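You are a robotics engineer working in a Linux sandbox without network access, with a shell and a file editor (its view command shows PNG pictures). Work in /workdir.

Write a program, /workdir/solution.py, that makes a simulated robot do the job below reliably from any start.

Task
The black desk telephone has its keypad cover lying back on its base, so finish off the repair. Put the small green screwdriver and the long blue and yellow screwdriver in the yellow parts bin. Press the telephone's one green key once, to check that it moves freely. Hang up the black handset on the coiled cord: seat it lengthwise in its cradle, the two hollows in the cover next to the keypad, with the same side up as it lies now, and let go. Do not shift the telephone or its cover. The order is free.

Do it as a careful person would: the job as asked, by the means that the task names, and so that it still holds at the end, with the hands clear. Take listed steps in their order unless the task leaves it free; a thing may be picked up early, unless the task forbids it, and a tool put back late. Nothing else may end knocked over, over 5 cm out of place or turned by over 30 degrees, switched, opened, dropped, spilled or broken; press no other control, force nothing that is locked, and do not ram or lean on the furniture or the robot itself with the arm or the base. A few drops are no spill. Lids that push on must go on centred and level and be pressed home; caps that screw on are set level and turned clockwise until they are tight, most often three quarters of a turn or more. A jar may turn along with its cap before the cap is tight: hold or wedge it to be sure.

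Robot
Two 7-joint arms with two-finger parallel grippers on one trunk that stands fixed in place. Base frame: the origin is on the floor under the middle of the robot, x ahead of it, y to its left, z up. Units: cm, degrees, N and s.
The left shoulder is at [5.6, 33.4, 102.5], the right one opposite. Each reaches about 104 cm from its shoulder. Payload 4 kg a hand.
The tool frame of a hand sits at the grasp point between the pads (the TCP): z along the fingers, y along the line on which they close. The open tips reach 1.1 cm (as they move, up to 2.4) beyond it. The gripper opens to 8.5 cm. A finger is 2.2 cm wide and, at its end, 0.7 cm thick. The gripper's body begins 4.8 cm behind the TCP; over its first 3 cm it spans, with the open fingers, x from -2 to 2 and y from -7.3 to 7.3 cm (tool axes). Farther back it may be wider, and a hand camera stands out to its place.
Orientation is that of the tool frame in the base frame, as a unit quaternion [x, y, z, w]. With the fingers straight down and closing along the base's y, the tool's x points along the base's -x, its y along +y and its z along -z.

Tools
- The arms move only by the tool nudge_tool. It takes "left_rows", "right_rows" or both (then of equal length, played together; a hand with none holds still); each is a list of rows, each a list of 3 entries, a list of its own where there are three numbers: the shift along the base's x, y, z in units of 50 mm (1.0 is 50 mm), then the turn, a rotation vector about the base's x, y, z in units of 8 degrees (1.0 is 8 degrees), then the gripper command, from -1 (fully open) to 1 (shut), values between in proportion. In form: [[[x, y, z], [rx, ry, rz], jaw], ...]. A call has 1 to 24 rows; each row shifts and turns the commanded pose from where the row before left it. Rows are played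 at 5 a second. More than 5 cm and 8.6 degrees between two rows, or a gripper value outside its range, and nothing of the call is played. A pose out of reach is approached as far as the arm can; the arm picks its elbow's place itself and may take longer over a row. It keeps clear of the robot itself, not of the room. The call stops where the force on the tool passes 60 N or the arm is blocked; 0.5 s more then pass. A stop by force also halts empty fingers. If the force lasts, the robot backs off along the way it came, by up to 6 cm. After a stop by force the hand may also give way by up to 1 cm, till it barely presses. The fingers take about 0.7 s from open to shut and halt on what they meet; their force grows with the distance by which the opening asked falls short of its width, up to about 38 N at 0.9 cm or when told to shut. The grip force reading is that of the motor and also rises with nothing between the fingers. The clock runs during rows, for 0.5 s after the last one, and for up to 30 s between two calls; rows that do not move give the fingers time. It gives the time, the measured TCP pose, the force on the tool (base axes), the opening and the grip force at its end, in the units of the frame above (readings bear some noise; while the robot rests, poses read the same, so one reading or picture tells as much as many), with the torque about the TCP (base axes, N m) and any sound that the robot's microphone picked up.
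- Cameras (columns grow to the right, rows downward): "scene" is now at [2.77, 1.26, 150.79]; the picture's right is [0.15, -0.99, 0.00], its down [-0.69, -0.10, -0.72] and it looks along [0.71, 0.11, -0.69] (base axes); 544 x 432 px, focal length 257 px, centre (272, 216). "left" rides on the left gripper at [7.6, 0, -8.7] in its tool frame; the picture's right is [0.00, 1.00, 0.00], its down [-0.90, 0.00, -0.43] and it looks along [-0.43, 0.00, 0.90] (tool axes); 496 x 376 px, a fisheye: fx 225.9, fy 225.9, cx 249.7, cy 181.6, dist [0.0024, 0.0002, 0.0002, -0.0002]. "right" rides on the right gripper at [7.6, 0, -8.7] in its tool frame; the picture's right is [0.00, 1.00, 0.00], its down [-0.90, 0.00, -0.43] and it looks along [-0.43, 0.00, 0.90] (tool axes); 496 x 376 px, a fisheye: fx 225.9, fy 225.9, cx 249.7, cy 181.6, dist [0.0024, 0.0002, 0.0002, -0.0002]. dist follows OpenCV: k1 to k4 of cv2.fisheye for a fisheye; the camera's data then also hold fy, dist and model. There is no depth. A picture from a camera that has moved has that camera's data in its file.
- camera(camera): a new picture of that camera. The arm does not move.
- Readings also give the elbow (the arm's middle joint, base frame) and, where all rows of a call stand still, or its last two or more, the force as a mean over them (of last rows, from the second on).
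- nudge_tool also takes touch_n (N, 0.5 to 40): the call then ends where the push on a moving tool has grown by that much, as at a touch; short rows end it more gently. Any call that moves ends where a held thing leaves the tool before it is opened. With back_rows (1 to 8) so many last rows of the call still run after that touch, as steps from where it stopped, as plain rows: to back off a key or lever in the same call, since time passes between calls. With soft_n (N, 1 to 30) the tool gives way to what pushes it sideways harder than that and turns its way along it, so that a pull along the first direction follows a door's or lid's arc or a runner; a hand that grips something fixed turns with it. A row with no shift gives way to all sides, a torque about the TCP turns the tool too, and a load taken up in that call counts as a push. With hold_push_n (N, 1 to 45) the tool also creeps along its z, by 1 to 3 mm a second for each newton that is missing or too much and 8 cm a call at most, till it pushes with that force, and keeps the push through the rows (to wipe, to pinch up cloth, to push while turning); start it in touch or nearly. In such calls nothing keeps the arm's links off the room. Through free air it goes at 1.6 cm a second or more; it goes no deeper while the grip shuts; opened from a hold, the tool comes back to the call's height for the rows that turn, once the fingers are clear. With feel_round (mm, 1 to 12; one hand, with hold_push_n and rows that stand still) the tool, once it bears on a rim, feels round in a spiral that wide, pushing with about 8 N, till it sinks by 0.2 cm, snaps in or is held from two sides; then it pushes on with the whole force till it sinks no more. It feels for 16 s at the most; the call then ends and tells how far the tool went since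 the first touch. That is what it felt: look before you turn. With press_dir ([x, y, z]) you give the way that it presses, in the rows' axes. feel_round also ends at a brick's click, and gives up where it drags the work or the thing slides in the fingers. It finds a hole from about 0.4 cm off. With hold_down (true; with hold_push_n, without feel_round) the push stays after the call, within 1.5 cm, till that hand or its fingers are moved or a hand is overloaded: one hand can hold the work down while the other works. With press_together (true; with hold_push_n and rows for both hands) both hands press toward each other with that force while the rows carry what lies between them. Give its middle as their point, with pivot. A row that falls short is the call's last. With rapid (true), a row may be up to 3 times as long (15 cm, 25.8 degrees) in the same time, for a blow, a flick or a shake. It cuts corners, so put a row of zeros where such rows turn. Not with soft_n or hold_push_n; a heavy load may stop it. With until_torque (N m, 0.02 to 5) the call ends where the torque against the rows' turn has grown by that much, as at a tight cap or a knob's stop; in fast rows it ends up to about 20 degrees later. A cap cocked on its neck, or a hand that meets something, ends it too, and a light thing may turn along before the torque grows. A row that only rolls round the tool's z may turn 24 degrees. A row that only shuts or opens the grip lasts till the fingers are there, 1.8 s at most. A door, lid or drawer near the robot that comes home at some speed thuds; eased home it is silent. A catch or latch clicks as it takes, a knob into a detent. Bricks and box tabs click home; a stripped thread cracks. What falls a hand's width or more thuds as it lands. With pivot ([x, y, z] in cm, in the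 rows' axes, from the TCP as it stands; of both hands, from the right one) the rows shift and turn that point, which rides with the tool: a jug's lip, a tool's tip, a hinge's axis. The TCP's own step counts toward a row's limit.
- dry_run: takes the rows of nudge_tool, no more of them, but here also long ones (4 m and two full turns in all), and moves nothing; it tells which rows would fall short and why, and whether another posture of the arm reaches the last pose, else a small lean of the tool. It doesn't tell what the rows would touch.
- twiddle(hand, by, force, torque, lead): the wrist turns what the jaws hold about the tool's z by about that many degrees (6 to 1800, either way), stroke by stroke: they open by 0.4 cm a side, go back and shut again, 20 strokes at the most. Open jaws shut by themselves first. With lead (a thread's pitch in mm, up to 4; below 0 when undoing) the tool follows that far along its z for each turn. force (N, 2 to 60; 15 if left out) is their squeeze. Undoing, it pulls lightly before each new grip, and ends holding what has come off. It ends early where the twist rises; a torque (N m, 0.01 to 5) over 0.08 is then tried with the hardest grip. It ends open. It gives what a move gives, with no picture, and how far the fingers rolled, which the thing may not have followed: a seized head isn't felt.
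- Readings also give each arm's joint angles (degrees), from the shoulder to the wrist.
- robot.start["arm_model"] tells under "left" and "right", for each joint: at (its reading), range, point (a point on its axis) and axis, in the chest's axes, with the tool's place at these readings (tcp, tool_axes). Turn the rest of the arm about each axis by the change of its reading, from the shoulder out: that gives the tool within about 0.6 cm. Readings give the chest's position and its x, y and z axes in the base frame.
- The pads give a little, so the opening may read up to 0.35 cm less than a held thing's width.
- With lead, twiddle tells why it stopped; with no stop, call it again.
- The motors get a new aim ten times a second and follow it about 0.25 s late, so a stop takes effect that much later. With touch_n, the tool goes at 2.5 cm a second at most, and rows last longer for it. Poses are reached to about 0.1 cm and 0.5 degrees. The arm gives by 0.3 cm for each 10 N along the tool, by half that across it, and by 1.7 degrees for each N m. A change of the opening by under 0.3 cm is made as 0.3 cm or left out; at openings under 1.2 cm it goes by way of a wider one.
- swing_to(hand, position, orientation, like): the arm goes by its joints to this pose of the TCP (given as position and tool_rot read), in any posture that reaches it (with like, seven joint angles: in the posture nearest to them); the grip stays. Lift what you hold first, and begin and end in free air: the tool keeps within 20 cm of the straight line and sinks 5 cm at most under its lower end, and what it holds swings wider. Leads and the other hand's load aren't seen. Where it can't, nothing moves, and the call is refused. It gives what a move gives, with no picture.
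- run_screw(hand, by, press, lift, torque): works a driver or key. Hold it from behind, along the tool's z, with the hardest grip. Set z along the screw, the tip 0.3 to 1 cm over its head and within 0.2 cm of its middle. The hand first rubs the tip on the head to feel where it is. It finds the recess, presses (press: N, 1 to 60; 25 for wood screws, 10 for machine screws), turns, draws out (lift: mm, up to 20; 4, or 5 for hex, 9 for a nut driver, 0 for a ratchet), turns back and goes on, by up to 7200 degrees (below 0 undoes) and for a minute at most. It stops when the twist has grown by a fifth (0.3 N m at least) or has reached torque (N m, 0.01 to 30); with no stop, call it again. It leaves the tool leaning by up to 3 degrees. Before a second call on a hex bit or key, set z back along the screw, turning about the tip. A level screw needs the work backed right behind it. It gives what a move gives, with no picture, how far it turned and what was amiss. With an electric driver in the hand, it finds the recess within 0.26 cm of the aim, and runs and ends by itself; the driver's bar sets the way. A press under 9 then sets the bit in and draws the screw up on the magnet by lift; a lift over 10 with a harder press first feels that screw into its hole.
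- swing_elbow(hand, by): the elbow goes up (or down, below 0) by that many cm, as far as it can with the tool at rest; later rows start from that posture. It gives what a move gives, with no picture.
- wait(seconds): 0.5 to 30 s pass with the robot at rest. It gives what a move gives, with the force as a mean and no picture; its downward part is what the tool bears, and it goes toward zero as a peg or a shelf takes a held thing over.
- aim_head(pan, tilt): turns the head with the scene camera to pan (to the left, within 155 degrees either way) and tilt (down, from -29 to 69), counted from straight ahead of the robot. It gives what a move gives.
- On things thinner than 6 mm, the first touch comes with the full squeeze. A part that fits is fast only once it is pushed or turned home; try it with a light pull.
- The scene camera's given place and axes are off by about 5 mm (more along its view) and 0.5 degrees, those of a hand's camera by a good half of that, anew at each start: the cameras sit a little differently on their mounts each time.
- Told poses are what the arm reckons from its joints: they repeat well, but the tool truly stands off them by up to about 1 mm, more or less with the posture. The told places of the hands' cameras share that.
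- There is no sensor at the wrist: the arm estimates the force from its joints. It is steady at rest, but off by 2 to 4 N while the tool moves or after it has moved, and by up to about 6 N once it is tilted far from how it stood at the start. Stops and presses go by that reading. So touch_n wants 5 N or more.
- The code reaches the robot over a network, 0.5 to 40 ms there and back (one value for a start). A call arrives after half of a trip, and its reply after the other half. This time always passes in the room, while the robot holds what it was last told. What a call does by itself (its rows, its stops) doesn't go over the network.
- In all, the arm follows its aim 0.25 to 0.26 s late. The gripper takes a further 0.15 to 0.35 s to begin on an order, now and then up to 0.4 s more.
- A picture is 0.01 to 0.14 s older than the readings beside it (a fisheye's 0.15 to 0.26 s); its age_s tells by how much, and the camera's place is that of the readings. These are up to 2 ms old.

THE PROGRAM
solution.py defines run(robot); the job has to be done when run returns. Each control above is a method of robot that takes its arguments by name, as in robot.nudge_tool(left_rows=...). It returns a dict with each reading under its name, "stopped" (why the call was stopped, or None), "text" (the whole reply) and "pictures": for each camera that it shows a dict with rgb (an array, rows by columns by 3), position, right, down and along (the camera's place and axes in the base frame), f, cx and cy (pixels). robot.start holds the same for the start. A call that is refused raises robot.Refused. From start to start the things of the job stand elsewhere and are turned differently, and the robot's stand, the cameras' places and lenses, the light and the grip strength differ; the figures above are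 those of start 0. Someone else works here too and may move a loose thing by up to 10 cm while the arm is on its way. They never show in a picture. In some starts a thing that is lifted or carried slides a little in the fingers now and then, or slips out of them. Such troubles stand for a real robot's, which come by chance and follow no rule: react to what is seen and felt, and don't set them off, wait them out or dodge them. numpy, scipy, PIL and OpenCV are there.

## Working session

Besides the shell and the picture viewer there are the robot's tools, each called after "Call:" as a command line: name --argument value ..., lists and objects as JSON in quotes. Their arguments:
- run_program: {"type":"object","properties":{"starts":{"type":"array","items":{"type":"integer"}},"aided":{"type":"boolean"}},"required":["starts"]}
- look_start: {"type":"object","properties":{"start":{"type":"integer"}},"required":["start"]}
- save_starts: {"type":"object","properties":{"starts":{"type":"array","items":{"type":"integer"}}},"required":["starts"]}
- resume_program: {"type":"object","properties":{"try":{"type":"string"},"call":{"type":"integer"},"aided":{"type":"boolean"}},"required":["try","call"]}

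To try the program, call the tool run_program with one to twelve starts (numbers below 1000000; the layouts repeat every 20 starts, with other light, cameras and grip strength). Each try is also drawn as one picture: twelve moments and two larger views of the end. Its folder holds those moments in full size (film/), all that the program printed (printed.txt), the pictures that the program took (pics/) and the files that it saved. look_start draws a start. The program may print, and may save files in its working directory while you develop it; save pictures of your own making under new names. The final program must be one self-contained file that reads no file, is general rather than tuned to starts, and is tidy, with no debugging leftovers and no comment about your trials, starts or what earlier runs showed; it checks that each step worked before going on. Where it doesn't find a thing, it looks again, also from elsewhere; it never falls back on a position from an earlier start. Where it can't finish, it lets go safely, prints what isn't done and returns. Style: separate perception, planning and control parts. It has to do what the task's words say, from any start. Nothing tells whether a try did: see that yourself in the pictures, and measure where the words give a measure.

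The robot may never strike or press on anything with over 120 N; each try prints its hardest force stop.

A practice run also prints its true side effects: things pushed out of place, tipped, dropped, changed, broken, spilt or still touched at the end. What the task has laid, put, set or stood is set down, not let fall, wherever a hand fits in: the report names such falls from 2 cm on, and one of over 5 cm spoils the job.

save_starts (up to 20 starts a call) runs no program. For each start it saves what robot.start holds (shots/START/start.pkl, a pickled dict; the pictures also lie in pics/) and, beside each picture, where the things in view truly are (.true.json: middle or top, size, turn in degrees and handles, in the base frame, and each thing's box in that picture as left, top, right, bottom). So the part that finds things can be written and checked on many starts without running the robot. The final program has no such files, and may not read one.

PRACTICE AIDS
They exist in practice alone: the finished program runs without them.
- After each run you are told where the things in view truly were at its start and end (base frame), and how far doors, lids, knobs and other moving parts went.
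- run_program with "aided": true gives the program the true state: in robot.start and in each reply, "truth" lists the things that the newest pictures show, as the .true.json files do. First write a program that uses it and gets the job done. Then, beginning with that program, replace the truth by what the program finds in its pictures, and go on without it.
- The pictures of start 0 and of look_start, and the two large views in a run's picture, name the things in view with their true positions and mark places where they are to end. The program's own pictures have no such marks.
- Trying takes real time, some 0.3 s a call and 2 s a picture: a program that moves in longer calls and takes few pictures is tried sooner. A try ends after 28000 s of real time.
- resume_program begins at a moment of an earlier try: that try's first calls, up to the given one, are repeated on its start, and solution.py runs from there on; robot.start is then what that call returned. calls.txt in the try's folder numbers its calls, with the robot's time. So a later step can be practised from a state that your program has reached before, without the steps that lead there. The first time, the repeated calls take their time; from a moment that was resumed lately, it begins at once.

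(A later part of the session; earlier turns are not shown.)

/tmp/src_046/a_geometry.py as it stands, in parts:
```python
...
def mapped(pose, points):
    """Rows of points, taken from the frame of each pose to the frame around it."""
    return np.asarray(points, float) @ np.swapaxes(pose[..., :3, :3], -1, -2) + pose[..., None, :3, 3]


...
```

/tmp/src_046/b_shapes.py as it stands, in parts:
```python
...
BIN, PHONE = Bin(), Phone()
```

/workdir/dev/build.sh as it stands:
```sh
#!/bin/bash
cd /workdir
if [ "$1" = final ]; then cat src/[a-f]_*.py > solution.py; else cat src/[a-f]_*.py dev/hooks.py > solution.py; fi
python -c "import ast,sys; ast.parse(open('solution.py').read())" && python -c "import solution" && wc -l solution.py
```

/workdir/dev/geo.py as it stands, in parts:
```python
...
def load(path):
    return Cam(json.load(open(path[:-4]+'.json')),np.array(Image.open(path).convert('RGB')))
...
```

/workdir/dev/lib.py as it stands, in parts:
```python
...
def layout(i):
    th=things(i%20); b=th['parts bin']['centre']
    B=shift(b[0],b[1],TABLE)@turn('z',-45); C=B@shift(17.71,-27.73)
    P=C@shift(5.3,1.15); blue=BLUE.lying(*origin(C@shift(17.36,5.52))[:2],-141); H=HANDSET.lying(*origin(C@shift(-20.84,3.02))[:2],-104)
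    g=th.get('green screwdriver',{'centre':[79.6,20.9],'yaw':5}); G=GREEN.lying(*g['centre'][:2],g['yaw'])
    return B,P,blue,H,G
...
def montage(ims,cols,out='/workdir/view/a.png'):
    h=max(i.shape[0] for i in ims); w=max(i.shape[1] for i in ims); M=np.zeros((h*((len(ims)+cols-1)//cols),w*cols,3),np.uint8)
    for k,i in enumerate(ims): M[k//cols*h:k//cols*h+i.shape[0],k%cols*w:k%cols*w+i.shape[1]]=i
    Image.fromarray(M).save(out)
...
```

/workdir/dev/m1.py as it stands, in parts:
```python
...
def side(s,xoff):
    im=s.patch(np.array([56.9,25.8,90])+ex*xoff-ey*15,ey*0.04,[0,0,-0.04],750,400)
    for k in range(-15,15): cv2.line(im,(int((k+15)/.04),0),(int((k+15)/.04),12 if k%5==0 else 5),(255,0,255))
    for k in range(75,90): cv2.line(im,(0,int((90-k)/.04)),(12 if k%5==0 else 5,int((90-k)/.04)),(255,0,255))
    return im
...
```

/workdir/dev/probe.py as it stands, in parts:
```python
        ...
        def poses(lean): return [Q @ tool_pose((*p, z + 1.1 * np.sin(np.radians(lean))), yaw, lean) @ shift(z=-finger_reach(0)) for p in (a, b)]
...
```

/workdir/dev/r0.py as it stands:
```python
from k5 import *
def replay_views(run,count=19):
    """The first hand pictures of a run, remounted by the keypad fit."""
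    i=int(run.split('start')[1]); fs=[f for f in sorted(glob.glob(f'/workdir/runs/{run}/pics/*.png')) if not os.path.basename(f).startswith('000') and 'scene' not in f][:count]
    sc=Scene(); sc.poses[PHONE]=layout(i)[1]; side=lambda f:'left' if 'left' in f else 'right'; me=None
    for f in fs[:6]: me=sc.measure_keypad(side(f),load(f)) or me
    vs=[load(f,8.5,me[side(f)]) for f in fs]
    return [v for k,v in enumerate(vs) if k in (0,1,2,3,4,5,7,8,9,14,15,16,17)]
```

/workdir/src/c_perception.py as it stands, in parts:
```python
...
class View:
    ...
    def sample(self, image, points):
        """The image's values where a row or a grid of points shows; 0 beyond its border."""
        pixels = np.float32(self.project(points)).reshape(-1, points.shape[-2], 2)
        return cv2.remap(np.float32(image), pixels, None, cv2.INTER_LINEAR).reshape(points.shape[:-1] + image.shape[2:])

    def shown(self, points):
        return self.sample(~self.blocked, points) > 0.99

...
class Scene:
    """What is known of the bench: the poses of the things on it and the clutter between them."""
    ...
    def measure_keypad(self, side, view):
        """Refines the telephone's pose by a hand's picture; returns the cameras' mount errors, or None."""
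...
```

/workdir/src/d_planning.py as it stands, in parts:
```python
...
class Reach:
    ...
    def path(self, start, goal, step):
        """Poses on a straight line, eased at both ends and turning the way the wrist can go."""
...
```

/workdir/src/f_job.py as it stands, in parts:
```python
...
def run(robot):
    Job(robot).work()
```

```bash
cd /workdir && cat > dev/screws.py <<'E'
from r0 import *
from multiprocessing import Pool
S=((-13.3,14.1),(-15.6,10.7),(-20.8,2),(-19,-1.1))
def one(run):
    i=int(run.split('start')[1]); B,P,_,H,_=layout(i)
    fs=[f for f in sorted(glob.glob(f'/workdir/runs/{run}/pics/*.png')) if not os.path.basename(f).startswith('000') and 'scene' not in f]
    sc=Scene(); sc.poses[PHONE]=P; side=lambda f:'left' if 'left' in f else 'right'; me=None
    for f in fs[:6]: me=sc.measure_keypad(side(f),load(f)) or me
    xs,ys=np.meshgrid(np.arange(-24,-10,0.06),np.arange(17,-6,-0.06)); pts=mapped(P,np.stack([xs,ys,0*xs+0.15],-1)); col=[]
    vis=lambda f: load(f).shown(mapped(P,np.c_[S,[0]*4])).sum()
    for f in (max(fs[:6],key=vis),fs[-1]):
        v=load(f,8.5,me[side(f)]); im=np.uint8((v.sample(v.rgb,pts)/1.2).clip(0,1)*255).copy()
        for x,y in S: cv2.circle(im,(int((x+24)/0.06),int((17-y)/0.06)),17,(0,200,0),1)
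        cv2.putText(im,run[4:]+' '+os.path.basename(f)[:3],(3,14),0,0.5,(0,0,255)); col.append(im)
    return np.vstack(col)
runs=[os.path.basename(d) for d in sorted(glob.glob('/workdir/runs/%s_*'%sys.argv[1]))]
with Pool(4) as p: montage(p.map(one,runs),6 if len(runs)!=10 else 5)
E
cd dev && python screws.py 052; cd ..; grep -e "> stow" -e "! " -e plan_onto_table -e "< close_on" -e "< hover" -e "< lower" -e "> let_go 0" -e push_free -e STOPPED runs/052_start124/log.txt | cut -c1-170; grep -H -e plan_onto_table -e "> let_go 0" -e STOPPED runs/052_start1{12,13,14,19,40}/log.txt | cut -c1-190
```

```text
> stow green screwdriver
    < hover_over Grasp('left', -4.2, 0, 6) open 3.0 cost 1.56 tool (64.01 17.45 77.65|yaw -131.8 pitch -6.0)
    < close_on True
  < lower_into_bin True
> stow blue screwdriver
    < hover_over Grasp('right', -7.3, 180, 24) open 3.6 cost 2.21 tool (81.81 -0.00 77.75|yaw 35.4 pitch -23.9)
    < close_on True
  < lower_into_bin False
      plan_onto_table [1.0s] Placement(3.04 tool (73.74 19.71 78.50|yaw 5.5 pitch -22.1) thing (67.39 18.57 75.90|yaw -165.0 pitch 3.0))
    < hover_over Grasp('left', -5.7, 0, -12) open 4.1 cost 0.46 tool (72.27 20.32 77.83|yaw -166.4 pitch 11.9)
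    < close_on True
      #145 nudge_tool L t=335 rows 15 at [72.19, 20.69, 91.71] F [0.0, -0.3, 0.1] w 0.00 j3 -1 STOPPED row 1 (left hand): the held thing left the tool; the commanded p
    ! carry: it slipped out of the fingers
  ! lower_into_bin: it slipped out of the fingers
! stow: it slipped out of the fingers
> stow blue screwdriver
    < hover_over Grasp('left', 2.5, 180, 0) open 2.0 cost 3.63 tool (59.96 20.67 77.61|yaw 17.8 pitch 0.0)
    < close_on True
    > let_go 0.80
    < hover_over Grasp('left', -6.5, 180, -6) open 4.2 cost 0.38 tool (69.57 20.16 77.76|yaw 6.5 pitch 5.9)
    < close_on True
  < lower_into_bin False
      plan_onto_table [3.4s] Placement(2.28 tool (74.66 19.36 77.85|yaw -120.6 pitch 5.9) thing (77.73 24.72 75.90|yaw 60.0 pitch 3.0))
    < hover_over Grasp('left', -5.7, 0, -12) open 4.1 cost 0.46 tool (75.04 20.47 77.83|yaw 58.9 pitch 11.9)
    < close_on True
  < lower_into_bin True
    < hover_over Grasp('left', 0.0, 0, -6) open 7.0 cost 0.02 tool (47.75 21.10 78.71|yaw -104.5 pitch 6.0)
    < close_on True
runs/052_start112/log.txt:    #138 nudge_tool L t=310 rows 7 at [40.67, 6.95, 85.94] F [0.8, 0.1, 0.6] w 3.01 j3 -2 STOPPED row 7 (left hand): the held thing left the tool; the commanded p
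runs/052_start113/log.txt:      plan_onto_table [3.7s] Placement(2.55 tool (79.06 3.46 78.41|yaw -49.3 pitch -11.1) thing (75.78 7.57 75.90|yaw 135.0 pitch 3.0))
runs/052_start114/log.txt:      plan_onto_table [5.2s] Placement(2.01 tool (75.51 0.25 78.06|yaw 146.5 pitch 11.6) thing (70.86 3.16 75.90|yaw 150.0 pitch 3.0))
runs/052_start119/log.txt:    > let_go 0.80
runs/052_start119/log.txt:      plan_onto_table [1.6s] Placement(2.19 tool (70.42 16.27 78.11|yaw 10.5 pitch -17.5) thing (63.81 14.80 75.90|yaw -165.0 pitch 3.0))
runs/052_start140/log.txt:      plan_onto_table [1.3s] Placement(3.18 tool (77.56 16.39 78.11|yaw 9.2 pitch -29.5) thing (72.32 15.33 75.90|yaw -165.0 pitch 3.0))
```

View /workdir/view/a.png

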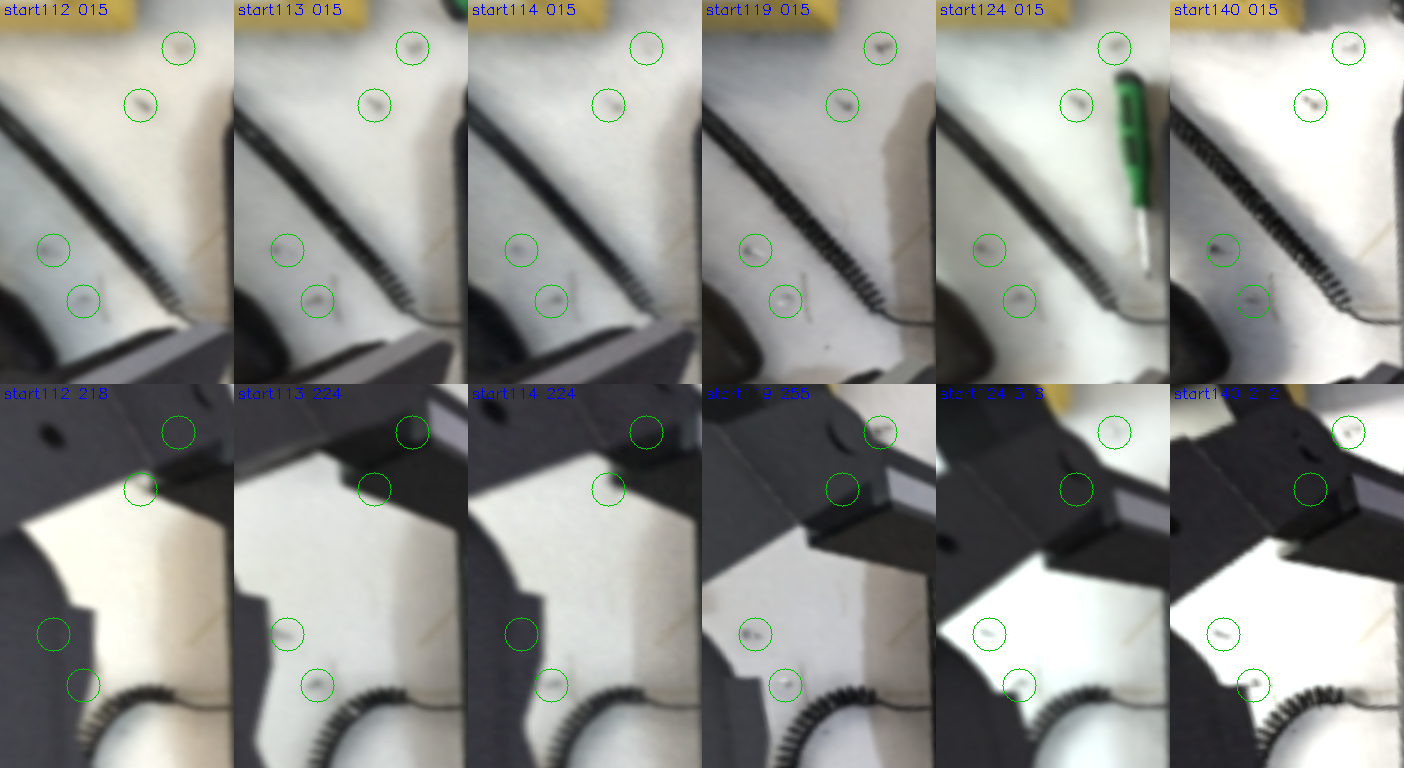

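```bash
cd /workdir && dev/build.sh final && wc solution.py && awk 'length>120' solution.py | wc -l && grep -n -i -E "open\(|log\.txt|debug|trial|start [0-9]|run 0|TODO|pickle|imwrite|truth" solution.py | head -20; python -m pyflakes solution.py 2>&1 | head
```

```text
1980 solution.py
 1980 11347 98139 solution.py
0
python3.13: No module named pyflakes
```

```bash
cd /workdir && sed -n 1,520p solution.py
```

```text
"""Finish the telephone repair: press the green key, stow both screwdrivers, hang up the handset.

The parts, in order: geometry, shapes, perception, planning, control and the job itself.
Lengths are in cm, angles in degrees, and a pose is a 4 x 4 matrix in the robot's base frame.
"""
import contextlib
import copy
import itertools
from dataclasses import dataclass
from functools import lru_cache

import cv2
import numpy as np
from numpy.linalg import inv, norm
from scipy import ndimage
from scipy.optimize import least_squares
from scipy.spatial import Delaunay
from scipy.spatial.transform import Rotation

# ======================================================================================
# Geometry
# ======================================================================================


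def shift(x=0.0, y=0.0, z=0.0):
    """The pose of a translation; arrays give a stack of poses."""
    offset = np.stack(np.broadcast_arrays(x, y, z), -1)
    pose = np.tile(np.eye(4), offset.shape[:-1] + (1, 1))
    pose[..., :3, 3] = offset
    return pose


def turn(axis, degrees):
    """The pose of a rotation about "x", "y" or "z"; an array gives a stack of poses."""
    i, j = {"x": (1, 2), "y": (2, 0), "z": (0, 1)}[axis]
    angle = np.radians(degrees)
    pose = np.tile(np.eye(4), np.shape(angle) + (1, 1))
    pose[..., i, i] = pose[..., j, j] = np.cos(angle)
    pose[..., j, i], pose[..., i, j] = np.sin(angle), -np.sin(angle)
    return pose


def rigid(position, rotation):
    pose = shift(*position)
    pose[:3, :3] = rotation.as_matrix()
    return pose


def twist(values):
    """The pose of three shifts and a rotation vector."""
    return rigid(values[:3], Rotation.from_rotvec(values[3:], degrees=True))


def origin(pose):
    return pose[..., :3, 3]


def rotation_of(pose):
    return Rotation.from_matrix(pose[..., :3, :3])


def heading(pose):
    return np.degrees(np.arctan2(pose[..., 1, 0], pose[..., 0, 0]))


def mapped(pose, points):
    """Rows of points, taken from the frame of each pose to the frame around it."""
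    return np.asarray(points, float) @ np.swapaxes(pose[..., :3, :3], -1, -2) + pose[..., None, :3, 3]


def apart(a, b):
    """The distance and the angle between two poses."""
    return norm(origin(a) - origin(b)), np.degrees(rotation_of(inv(a) @ b).magnitude())


def within(a, b, distance, angle):
    return bool(np.less(apart(a, b), (distance, angle)).all())


def wrapped(degrees):
    return (degrees + 180.0) % 360.0 - 180.0


def combinations(*choices):
    """Every combination of the choices, as one flat array for each."""
    return [grid.ravel() for grid in np.meshgrid(*choices, indexing="ij")]


def along_line(corners, step=1.0):
    """Points at most a step apart on the line through the corners."""
    corners = np.asarray(corners, float)
    pieces = [np.linspace(a, b, int(norm(b - a) / step) + 1, endpoint=False)
              for a, b in zip(corners, corners[1:])]
    return np.vstack(pieces + [corners[-1:]])


def tool_pose(position, yaw, lean=0.0, roll=0.0):
    """Fingers down, the camera's side toward yaw, the tips swung toward that side by lean."""
    return shift(*position) @ turn("z", yaw) @ turn("x", roll) @ turn("y", -lean) @ turn("x", 180.0)


# ======================================================================================
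# Shapes: what the hand and the things look like, each in its own frame
# ======================================================================================

TABLE = 75.0
WIDE_OPEN = 8.5
CAMERA_MOUNT = shift(7.6, 0.0, -8.7) @ turn("y", -25.5) @ turn("z", 90.0)


def finger_reach(opening):
    """How far the tips stand beyond the TCP."""
    return np.sqrt(5.75 ** 2 - (opening / 2 - 0.57) ** 2) - 3.3


def finger_outline(opening):
    """Corners (half thickness, y, z) along a finger's outside, from its pad to the palm."""
    pad, tip = opening / 2, finger_reach(opening)
    swing = np.radians(40.06) - np.arcsin((pad - 0.57) / 5.75)
    knuckle_y = 3.81 + 3.15 * np.cos(swing) + 0.41 * np.sin(swing)
    knuckle_z = -8.35 + 3.15 * np.sin(swing) - 0.41 * np.cos(swing)
    return np.array([(1.1, pad, tip), (1.1, pad + 0.75, tip), (1.1, pad + 0.8, tip - 2.6),
                     (1.5, pad + 3.15, tip - 4.7), (1.5, knuckle_y, knuckle_z + 0.4),
                     (1.5, knuckle_y, knuckle_z - 0.5), (1.5, 3.75, -9.3)])


def mirrored(points, sides=(1, -1)):
    return np.vstack([np.asarray(points) * (x, y, 1) for y in sides for x in (1, -1)])


@lru_cache(maxsize=None)
def hand_points(opening):
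    """Points on the edges of the fingers, palm, wrist and cameras."""
    ring = np.radians(np.arange(0, 91, 30))
    rings = [np.c_[radius * np.cos(ring), radius * np.sin(ring), np.full(len(ring), z)]
             for radius, z in ((3.75, -9.5), (3.75, -12.0), (4.7, -14.0), (4.7, -17.0), (4.7, -21.0))]
    boxes = [(6.6, 1.5, -9.6), (9.2, 1.5, -8.3), (10.2, 1.5, -10.4), (5.0, 1.5, -10.5),
             (-5.4, 2.0, -8.1), (-5.4, 2.0, -12.2), (-2.8, 2.0, -8.1), (7.5, 4.5, -14.0), (7.5, 4.5, -17.0)]
    return np.vstack([mirrored(along_line(finger_outline(opening), 1.2)), mirrored(np.vstack(rings)),
                      boxes, np.multiply(boxes, (1, -1, 1))])


def hand_pieces(opening):
    """The corners of convex pieces that cover what a hand's camera sees of its own hand."""
    outline = finger_outline(opening)
    _, pad, tip = outline[0]
    finger = (np.vstack([outline[:3], (1.1, pad, tip - 3.9)]),
              np.vstack([outline[2:], (1.95, pad + 0.1, tip - 4.1), (1.95, 0.7, -8.3)]))
    palm = mirrored([(2.0, 3.0, -5.7), (3.75, 3.75, -9.3)])
    return [mirrored(piece, (side,)) for piece in finger for side in (1, -1)] + [palm]


def corners_of(box):
    """The corners of a box, which is given by its lowest and its highest one."""
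    return np.array(list(itertools.product(*np.transpose(box))))


def pieces_of(solid, pose):
    return [mapped(pose, corners_of(box)) for box in solid.boxes]


def middle_of(solid, pose):
    return origin(pose @ solid.middle)


@dataclass(eq=False)
class Shape:
    """A loose thing as a union of balls (x, y, z, radius), long in x.

    grips gives the places on that axis where it may be taken, the best first, and its width there.
    """
    name: str
    colour: str
    body: np.ndarray
    width: float
    grips: dict
    rest_height: float
    droop: float

    @property
    def middle(self):
        return shift(self.body[:, 0].mean())

    @property
    def parts(self):
        return [self.body]

    @property
    def boxes(self):
        return [((part[:, :3] - part[:, 3:]).min(0), (part[:, :3] + part[:, 3:]).max(0)) for part in self.parts]

    @property
    def edges(self):
        """Points on the long edges of the boxes around it."""
        return np.vstack([along_line(ends, 2.0) for box in self.boxes for ends in zip(*np.split(corners_of(box), 2))])

    def lying(self, x, y, yaw, floor=TABLE):
        return shift(x, y, floor + self.rest_height) @ turn("z", yaw) @ turn("y", self.droop)

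    def gaps(self, pose, eye, rays):
        """By how much each ray from the eye misses what has the thing's colour; negative where it hits."""
        centres = mapped(pose, self.body[:, :3]) - eye
        return (np.sqrt(np.maximum((centres ** 2).sum(1) - (rays @ centres.T) ** 2, 0)) - self.body[:, 3]).min(1)


@dataclass(eq=False)
class Screwdriver(Shape):
    """The body is the handle, whose cap and inlays have the trim colour; x runs toward the tip."""
    trim: str
    cap_edge: float
    shaft: np.ndarray

    @property
    def parts(self):
        return [self.body, self.shaft]

    @property
    def rod(self):
        """A few of its balls, from end to end."""
        return np.vstack([self.body[::4], self.shaft[::-5]])

    def gaps(self, pose, eye, rays):
        start, ways = mapped(inv(pose), [eye])[0], rays @ pose[:3, :3]
        across = norm(ways[:, 1:], axis=1)
        nearest = -(ways[:, 1:] @ start[1:]) / across
        depth = np.sqrt(np.maximum(self.body[0, 3] ** 2 + nearest ** 2 - start[1:] @ start[1:], 0))
        into_cap = (self.cap_edge - start[0]) * across - (nearest - depth) * ways[:, 0]
        return np.maximum(super().gaps(pose, eye, rays), into_cap)


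def turned_profile(*profile):
    """Balls that fill a round part, from pairs (x, radius)."""
    x, radius = along_line(profile, 0.35).T
    return np.c_[x, 0 * x, 0 * x, radius]


def rounded_bar(radius, *sections):
    """Balls that fill a bar with rounded edges, from sections (x, half width, top, bottom)."""
    return np.array([(x, y, z, radius) for x, half, top, bottom in along_line(sections, 0.8)
                     for y in np.linspace(radius - half, half - radius, 5)
                     for z in np.linspace(top - radius, bottom + radius, 1 + int(top - bottom > 2.2 * radius))])


BLUE = Screwdriver("blue screwdriver", "blue",
                   turned_profile((-9.6, 1.38), (-8.0, 1.34), (-5.5, 1.18), (-3.6, 0.96), (-2.54, 1.12)),
                   width=2.7, grips={-5.7: 2.7, -3.6: 2.2, -6.5: 2.75, -7.3: 2.8, 2.5: 0.6, 5.0: 0.6, 7.5: 0.6},
                   rest_height=0.9, droop=3.0, trim="yellow", cap_edge=-9.95,
                   shaft=turned_profile((-1.4, 0.3), (10.7, 0.3)))
GREEN = Screwdriver("green screwdriver", "green",
                    turned_profile((-5.25, 0.77), (-0.4, 0.77), (0.7, 0.5), (1.36, 0.53)),
                    width=1.55, grips=dict.fromkeys((-2.2, -1.2, -3.2, -4.2), 1.55), rest_height=0.63, droop=3.0,
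                    trim="dark", cap_edge=-5.2, shaft=turned_profile((1.8, 0.15), (5.8, 0.15)))

# The handset's frame is in the middle of its bar; x runs toward the earpiece.
HANDSET = Shape("handset", "dark",
                rounded_bar(0.95, (-8.67, 2.03, -0.45, -2.57), (-7.45, 2.22, -0.05, -3.0), (-5.3, 2.24, 0.1, -2.8),
                            (-3.55, 2.13, 0.55, -1.35), (0.0, 2.1, 1.0, -0.9), (3.15, 2.18, 0.72, -1.4),
                            (5.0, 2.32, 0.36, -3.0), (7.75, 2.42, -0.23, -3.0), (8.62, 2.14, -0.42, -2.56)),
                width=4.4, grips={0.0: 4.4}, rest_height=3.0, droop=0.0)


class Bin:
    """The bin's frame is on the table under its middle; y runs from its low front to its back."""
    name, colour, middle = "parts bin", "yellow", np.eye(4)
    HEIGHT, FRONT_HEIGHT, FLOOR = 12.5, 6.5, 0.3
    INNER_X, INNER_Y, LEDGE_Y = 6.95, 11.1, 10.2
    body = mirrored([(7.15, 11.3, 0.0), (7.5, 11.65, HEIGHT)])
    boxes = [((-7.5, -11.75, 0.0), (7.5, 11.75, HEIGHT))]
    # The walls as a hand inside meets them: the sides, the back with its ledge, the front and its two posts.
    walls = [((-30.0, -12.0, 0.0), (-7.1, 30.0, HEIGHT)), ((7.1, -12.0, 0.0), (30.0, 30.0, HEIGHT)),
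             ((-30.0, LEDGE_Y, 0.0), (30.0, 30.0, HEIGHT)), ((-30.0, -30.0, 0.0), (30.0, -INNER_Y, FRONT_HEIGHT)),
             ((-30.0, -30.0, 0.0), (-5.0, -INNER_Y, HEIGHT)), ((5.0, -30.0, 0.0), (30.0, -INNER_Y, HEIGHT))]

    def encloses(self, point):
        return abs(point[0]) < self.INNER_X + 0.2 and abs(point[1]) < self.INNER_Y + 0.2

    def gaps(self, pose, eye, rays):
        corners = mapped(pose, self.body) - eye
        normals = np.array([np.cross(a, b) for a, b in itertools.permutations(corners, 2)])
        normals /= norm(normals, axis=1, keepdims=True)
        outward = normals[(normals @ corners.T < 1e-6).all(1)]
        return (rays @ outward.T).max(1) * norm(corners, axis=1).mean()


class Phone:
    """The telephone's frame is on the table under its cover's middle; y runs from the keys to the display."""
    name, middle = "telephone", np.eye(4)
    KEY_PLANE = shift(z=3.97) @ turn("x", 5.0)
    KEY_TRAVEL = 0.3
    # Each key's x, y, width and length in that plane; the green one comes first.
    KEYS = np.array([(6.31, -6.6, 1.93, 1.06)]
                    + [(x, y, 1.75, 1.27) for x in (-0.66, 1.57, 3.8) for y in (-6.7, -4.87, -3.03, -1.19)]
                    + [(6.31, y, 1.5, 0.82) for y in (-4.92, -3.59, -2.27, -0.94)])
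    GREEN_KEY = KEY_PLANE @ shift(*KEYS[0, :2])
    KEYPAD = KEY_PLANE @ shift(3.0, -3.8)
    # What a thing on the cover rests on, and the pose of the handset in the cradle's two hollows.
    COVER = shift(z=3.2) @ turn("x", 5.0)
    CRADLE = shift(-5.3, -1.15, 2.8) @ turn("x", 5.0) @ turn("z", 90.0) @ shift(z=HANDSET.rest_height)
    # Three boxes for the sloping cover, one for the base and one for the stiff root of the line cable.
    boxes = [((-8.75, -8.9, 0.0), (8.75, 9.1, 3.7)), ((-8.2, 1.5, 0.0), (8.2, 8.8, 4.5)),
             ((-1.6, -3.0, 0.0), (8.2, 1.5, 4.1)), ((-8.8, -7.0, 0.0), (9.0, 11.45, 3.4)),
             ((4.9, 10.0, 0.0), (5.9, 12.4, 2.2))]

    def encloses(self, point):
        return abs(point[0]) < 10.0 and abs(point[1]) < 11.0


BIN, PHONE = Bin(), Phone()
# ======================================================================================
# Perception: from pictures to the poses of things
# ======================================================================================

WORK_AREA = (60.0, 0.0, 60.0)  # x, y and radius of what the arms can reach on the table

# How far a thing may shift along and turn about each of its axes in a fit.
ON_TABLE = (3.0, 3.0, 0.0, 0.0, 0.0, 20.0)
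UNTURNED = (3.0, 3.0, 0.0, 0.0, 0.0, 0.0)
IN_FINGERS = (1.5, 0.15, 0.0, 0.0, 0.0, 2.0)


def morphed(mask, operation, radius):
    disc = cv2.getStructuringElement(cv2.MORPH_ELLIPSE, (2 * radius + 1, 2 * radius + 1))
    return cv2.morphologyEx(mask.astype(np.uint8), operation, disc) > 0


def convex_patches(mask):
    """Each patch of a mask, filled out to its convex hull."""
    filled = np.zeros(mask.shape, np.uint8)
    for contour in cv2.findContours(mask.astype(np.uint8), cv2.RETR_EXTERNAL, cv2.CHAIN_APPROX_SIMPLE)[0]:
        cv2.fillConvexPoly(filled, cv2.convexHull(contour), 1)
    return filled > 0


def plane_grid(frame, half, cell):
    """A square of points in a frame's xy plane; rows follow y and columns x."""
    steps = np.arange(-round(half / cell), round(half / cell) + 1) * cell
    x, y = np.meshgrid(steps, steps)
    return origin(frame) + x[..., None] * frame[:3, 0] + y[..., None] * frame[:3, 1]


class View:
    """A picture with its camera; blocked marks the pixels that are not to be used."""

    def __init__(self, picture, mount_error=np.eye(4)):
        axes = np.transpose([picture[name] for name in ("right", "down", "along")])
        self.told = rigid(picture["position"], Rotation.from_matrix(axes))
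        self.pose = self.told @ mount_error
        self.focal = np.array([picture["f"], picture.get("fy", picture["f"])])
        self.centre = np.array([picture["cx"], picture["cy"]])
        self.fisheye = np.r_[1.0, picture["dist"]] if picture.get("model") == "fisheye" else None
        rgb = cv2.GaussianBlur(np.asarray(picture["rgb"], np.float32), (0, 0), 0.6)
        self.rgb = rgb / self.white(rgb)
        self.pixels = np.stack(np.indices(rgb.shape[:2])[::-1], -1)
        self.blocked = np.zeros(rgb.shape[:2], bool)
        self.area = WORK_AREA
        if self.fisheye is not None:
            self.blocked = norm(self.pixels - self.centre, axis=-1) > rgb.shape[1] / 2 - 8
            self.area = (*(self.eye + 15.0 * self.pose[:3, 2])[:2], 32.0)

    @property
    def eye(self):
        return origin(self.pose)

    @staticmethod
    def white(rgb):
        """The colour of the white table, as the mean of the brighter among the nearly grey pixels."""
        level = rgb.max(-1)
        grey = (rgb.min(-1) > 0.78 * level) & (level > 90)
        if grey.mean() < 0.02:
            return np.percentile(level, 98)
        low, high = np.percentile(level[grey], (50, 85))
        return rgb[grey & (level >= low) & (level <= high)].mean(0)

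    def project(self, points, pose=None):
        pose = self.pose if pose is None else pose
        local = (points - origin(pose)) @ pose[:3, :3]
        if self.fisheye is None:
            return self.centre + self.focal * local[..., :2] / np.maximum(local[..., 2:], 1e-3)
        radius = norm(local[..., :2], axis=-1, keepdims=True) + 1e-9
        angle = np.arctan2(radius, local[..., 2:])
        return self.centre + self.focal * local[..., :2] * angle * np.polyval(self.fisheye[::-1], angle ** 2) / radius

    def rays(self, pixels):
        flat = (pixels - self.centre) / self.focal
        radius = norm(flat, axis=-1, keepdims=True) + 1e-9
        angle = np.arctan(radius) if self.fisheye is None else radius / np.polyval(self.fisheye[::-1], radius ** 2)
        return np.concatenate([flat / radius * np.sin(angle), np.cos(angle)], -1) @ self.pose[:3, :3].T

    def pixel_size(self, solid, pose):
        return norm(middle_of(solid, pose) - self.eye) / self.focal[0]

    def sample(self, image, points):
        """The image's values where a row or a grid of points shows; 0 beyond its border."""
        pixels = np.float32(self.project(points)).reshape(-1, points.shape[-2], 2)
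        return cv2.remap(np.float32(image), pixels, None, cv2.INTER_LINEAR).reshape(points.shape[:-1] + image.shape[2:])

    def shown(self, points):
        return self.sample(~self.blocked, points) > 0.99

    def shows(self, solid, pose, share=1.0):
        return self.shown(mapped(pose, solid.body[:, :3])).mean() >= share

    def covered(self, pieces):
        """The pixels behind convex pieces, each given by its corners."""
        mask = np.zeros(self.blocked.shape, np.uint8)
        for corners in pieces:
            edges = np.vstack([np.linspace(a, b, 7) for a, b in itertools.combinations(corners, 2)])
            edges = edges[(edges - self.eye) @ self.pose[:3, 2] > 0]
            if len(edges):
                cv2.fillConvexPoly(mask, cv2.convexHull(np.int32(self.project(edges).clip(-1e4, 1e4))), 1)
        return morphed(mask, cv2.MORPH_DILATE, 4)

    def remounted(self, mount_error):
        view = copy.copy(self)
        view.pose = self.told @ mount_error
        return view

    def without(self, pieces):
        view = copy.copy(self)
        view.blocked = self.blocked | self.covered(pieces)
        return view

    def mask(self, colour):
        red, green, blue = np.moveaxis(self.rgb, -1, 0)
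        level, spread = self.rgb.mean(-1), np.ptp(self.rgb, axis=-1)
        if colour == "yellow":
            mask = (green - blue > np.maximum(0.22 * red, 1.3 * (red - green)) + 0.015) & (green < 1.08 * red)
        elif colour == "blue":
            mask = blue - np.maximum(red, green) > np.maximum(np.maximum(0.2 * blue, 0.06), 1.6 * (green - red))
        elif colour == "green":
            mask = green - np.maximum(red, blue) > np.maximum(0.17 * green, 0.045)
        elif colour == "white":
            surroundings = ndimage.grey_closing(level, 7)
            mask = (level > np.maximum(0.4, 0.85 * surroundings)) & (spread < 0.28 * level)
        else:
            mask = (level < 0.4) & (spread < 0.15)
        return mask & ~self.blocked


def matches(view, image, template, cell, height, area, yaws, count):
    """The places (x, y, yaw, score) where an image, seen from above, is most like a template."""
    flat = view.sample(image, plane_grid(shift(*area[:2], height), area[2], cell))
    middle, found = len(flat) // 2, []
    floor_of_contrast = np.float32(np.indices(flat.shape).sum(0) % 2 * 0.1)
    for yaw in yaws:
        turned = cv2.warpAffine(flat, cv2.getRotationMatrix2D((middle, middle), float(yaw), 1.0), flat.shape)
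        scores = cv2.matchTemplate(turned + floor_of_contrast, template, cv2.TM_CCOEFF_NORMED)
        for _ in range(count):
            _, score, _, corner = cv2.minMaxLoc(scores)
            cv2.circle(scores, corner, min(template.shape), -1.0, -1)
            local = (np.add(corner, np.array(template.shape[::-1]) // 2) - middle) * cell
            found.append((*(area[:2] + turn("z", yaw)[:2, :2] @ local), yaw, score))
    kept = []
    for place in sorted(found, key=lambda place: -place[3]):
        if len(kept) < count and all(np.hypot(place[0] - x, place[1] - y) > 4 for x, y, *_ in kept):
            kept.append(place)
    return kept


# ---- loose things and the bin: by their outlines ----


def silhouette(view, solid, pose):
    """The pixels of the solid's colour, with the marks on it filled in and thin lines left out."""
    mask, pixel = view.mask(solid.colour), view.pixel_size(solid, pose)
    if solid is HANDSET:
        # Deep shadows are dark too, but not as dark as the handset.
        level = view.rgb.mean(-1)
        mask &= level < np.median(view.sample(level, mapped(pose, solid.body[:, :3]))) + 0.185
        return morphed(morphed(mask, cv2.MORPH_OPEN, int(0.6 / pixel) + 1), cv2.MORPH_CLOSE, 2)
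    if isinstance(solid, Screwdriver):
        mask |= convex_patches(morphed(mask, cv2.MORPH_CLOSE, 2)) & view.mask(solid.trim)
    return ndimage.binary_fill_holes(morphed(mask, cv2.MORPH_CLOSE, int(0.4 / pixel) + 1))


def close_by(view, solid, pose, pixels, margin):
    """Which pixels look at most a margin past the ball around the solid."""
    points = mapped(pose, solid.body[:, :3])
    middle = points.mean(0)
    return norm(np.cross(view.rays(pixels), middle - view.eye), axis=-1) < norm(points - middle, axis=1).max() + margin


def edge_rays(view, solid, pose, margin):
    """The rays just inside, just outside and right on the edge of a solid's colour, near the solid."""
    mask = silhouette(view, solid, pose)
    usable = ~morphed(view.blocked, cv2.MORPH_DILATE, 2)
    inner, outer = [], []
    for step in ((0, 1), (0, -1), (1, 0), (-1, 0)):
        edge = view.pixels[mask & usable & ~ndimage.shift(mask, step, order=0, mode="nearest")]
        inner.append(edge)
        outer.append(edge - step[::-1])
    inner, outer = np.vstack(inner), np.vstack(outer)
    near = np.flatnonzero(close_by(view, solid, pose, inner, margin))
    inner, outer = (pixels[near[::len(near) // 800 + 1]] for pixels in (inner, outer))
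    return view.rays(inner), view.rays(outer), view.rays((inner + outer) / 2)


def fit_outline(view, solid, pose, freedom, reach=1.5):
    """Moves a solid till its outline lies on the edge of its colour, which is looked for within reach."""
    inner, outer, between = edge_rays(view, solid, pose, 2.0 + 2 * reach)
    free, pixel = np.flatnonzero(freedom), view.pixel_size(solid, pose)

    def posed(values):
        motion = np.zeros(6)
        motion[free] = values[:-1] * np.take(freedom, free)
        return pose @ solid.middle @ twist(motion) @ inv(solid.middle)

    # The last value is by how much the colour spreads beyond the true outline.
    values = np.zeros(len(free) + 1)
    for band in np.geomspace(reach, max(0.2, 2 * pixel), 4):
        inside, outside = (solid.gaps(posed(values), view.eye, rays) for rays in (inner, outer))
        rays = between[(np.abs(inside) < band) & (outside > inside)]
        if len(rays) < 12:
            break

        def errors(values, rays=rays, scale=band / 3):
            gaps = (solid.gaps(posed(values), view.eye, rays) - 0.3 * pixel * values[-1]) / scale
            return np.r_[np.sign(gaps) * np.sqrt(np.log1p(gaps ** 2)), values]

        values = least_squares(errors, values, diff_step=1e-3, max_nfev=15, xtol=1e-3).x
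```

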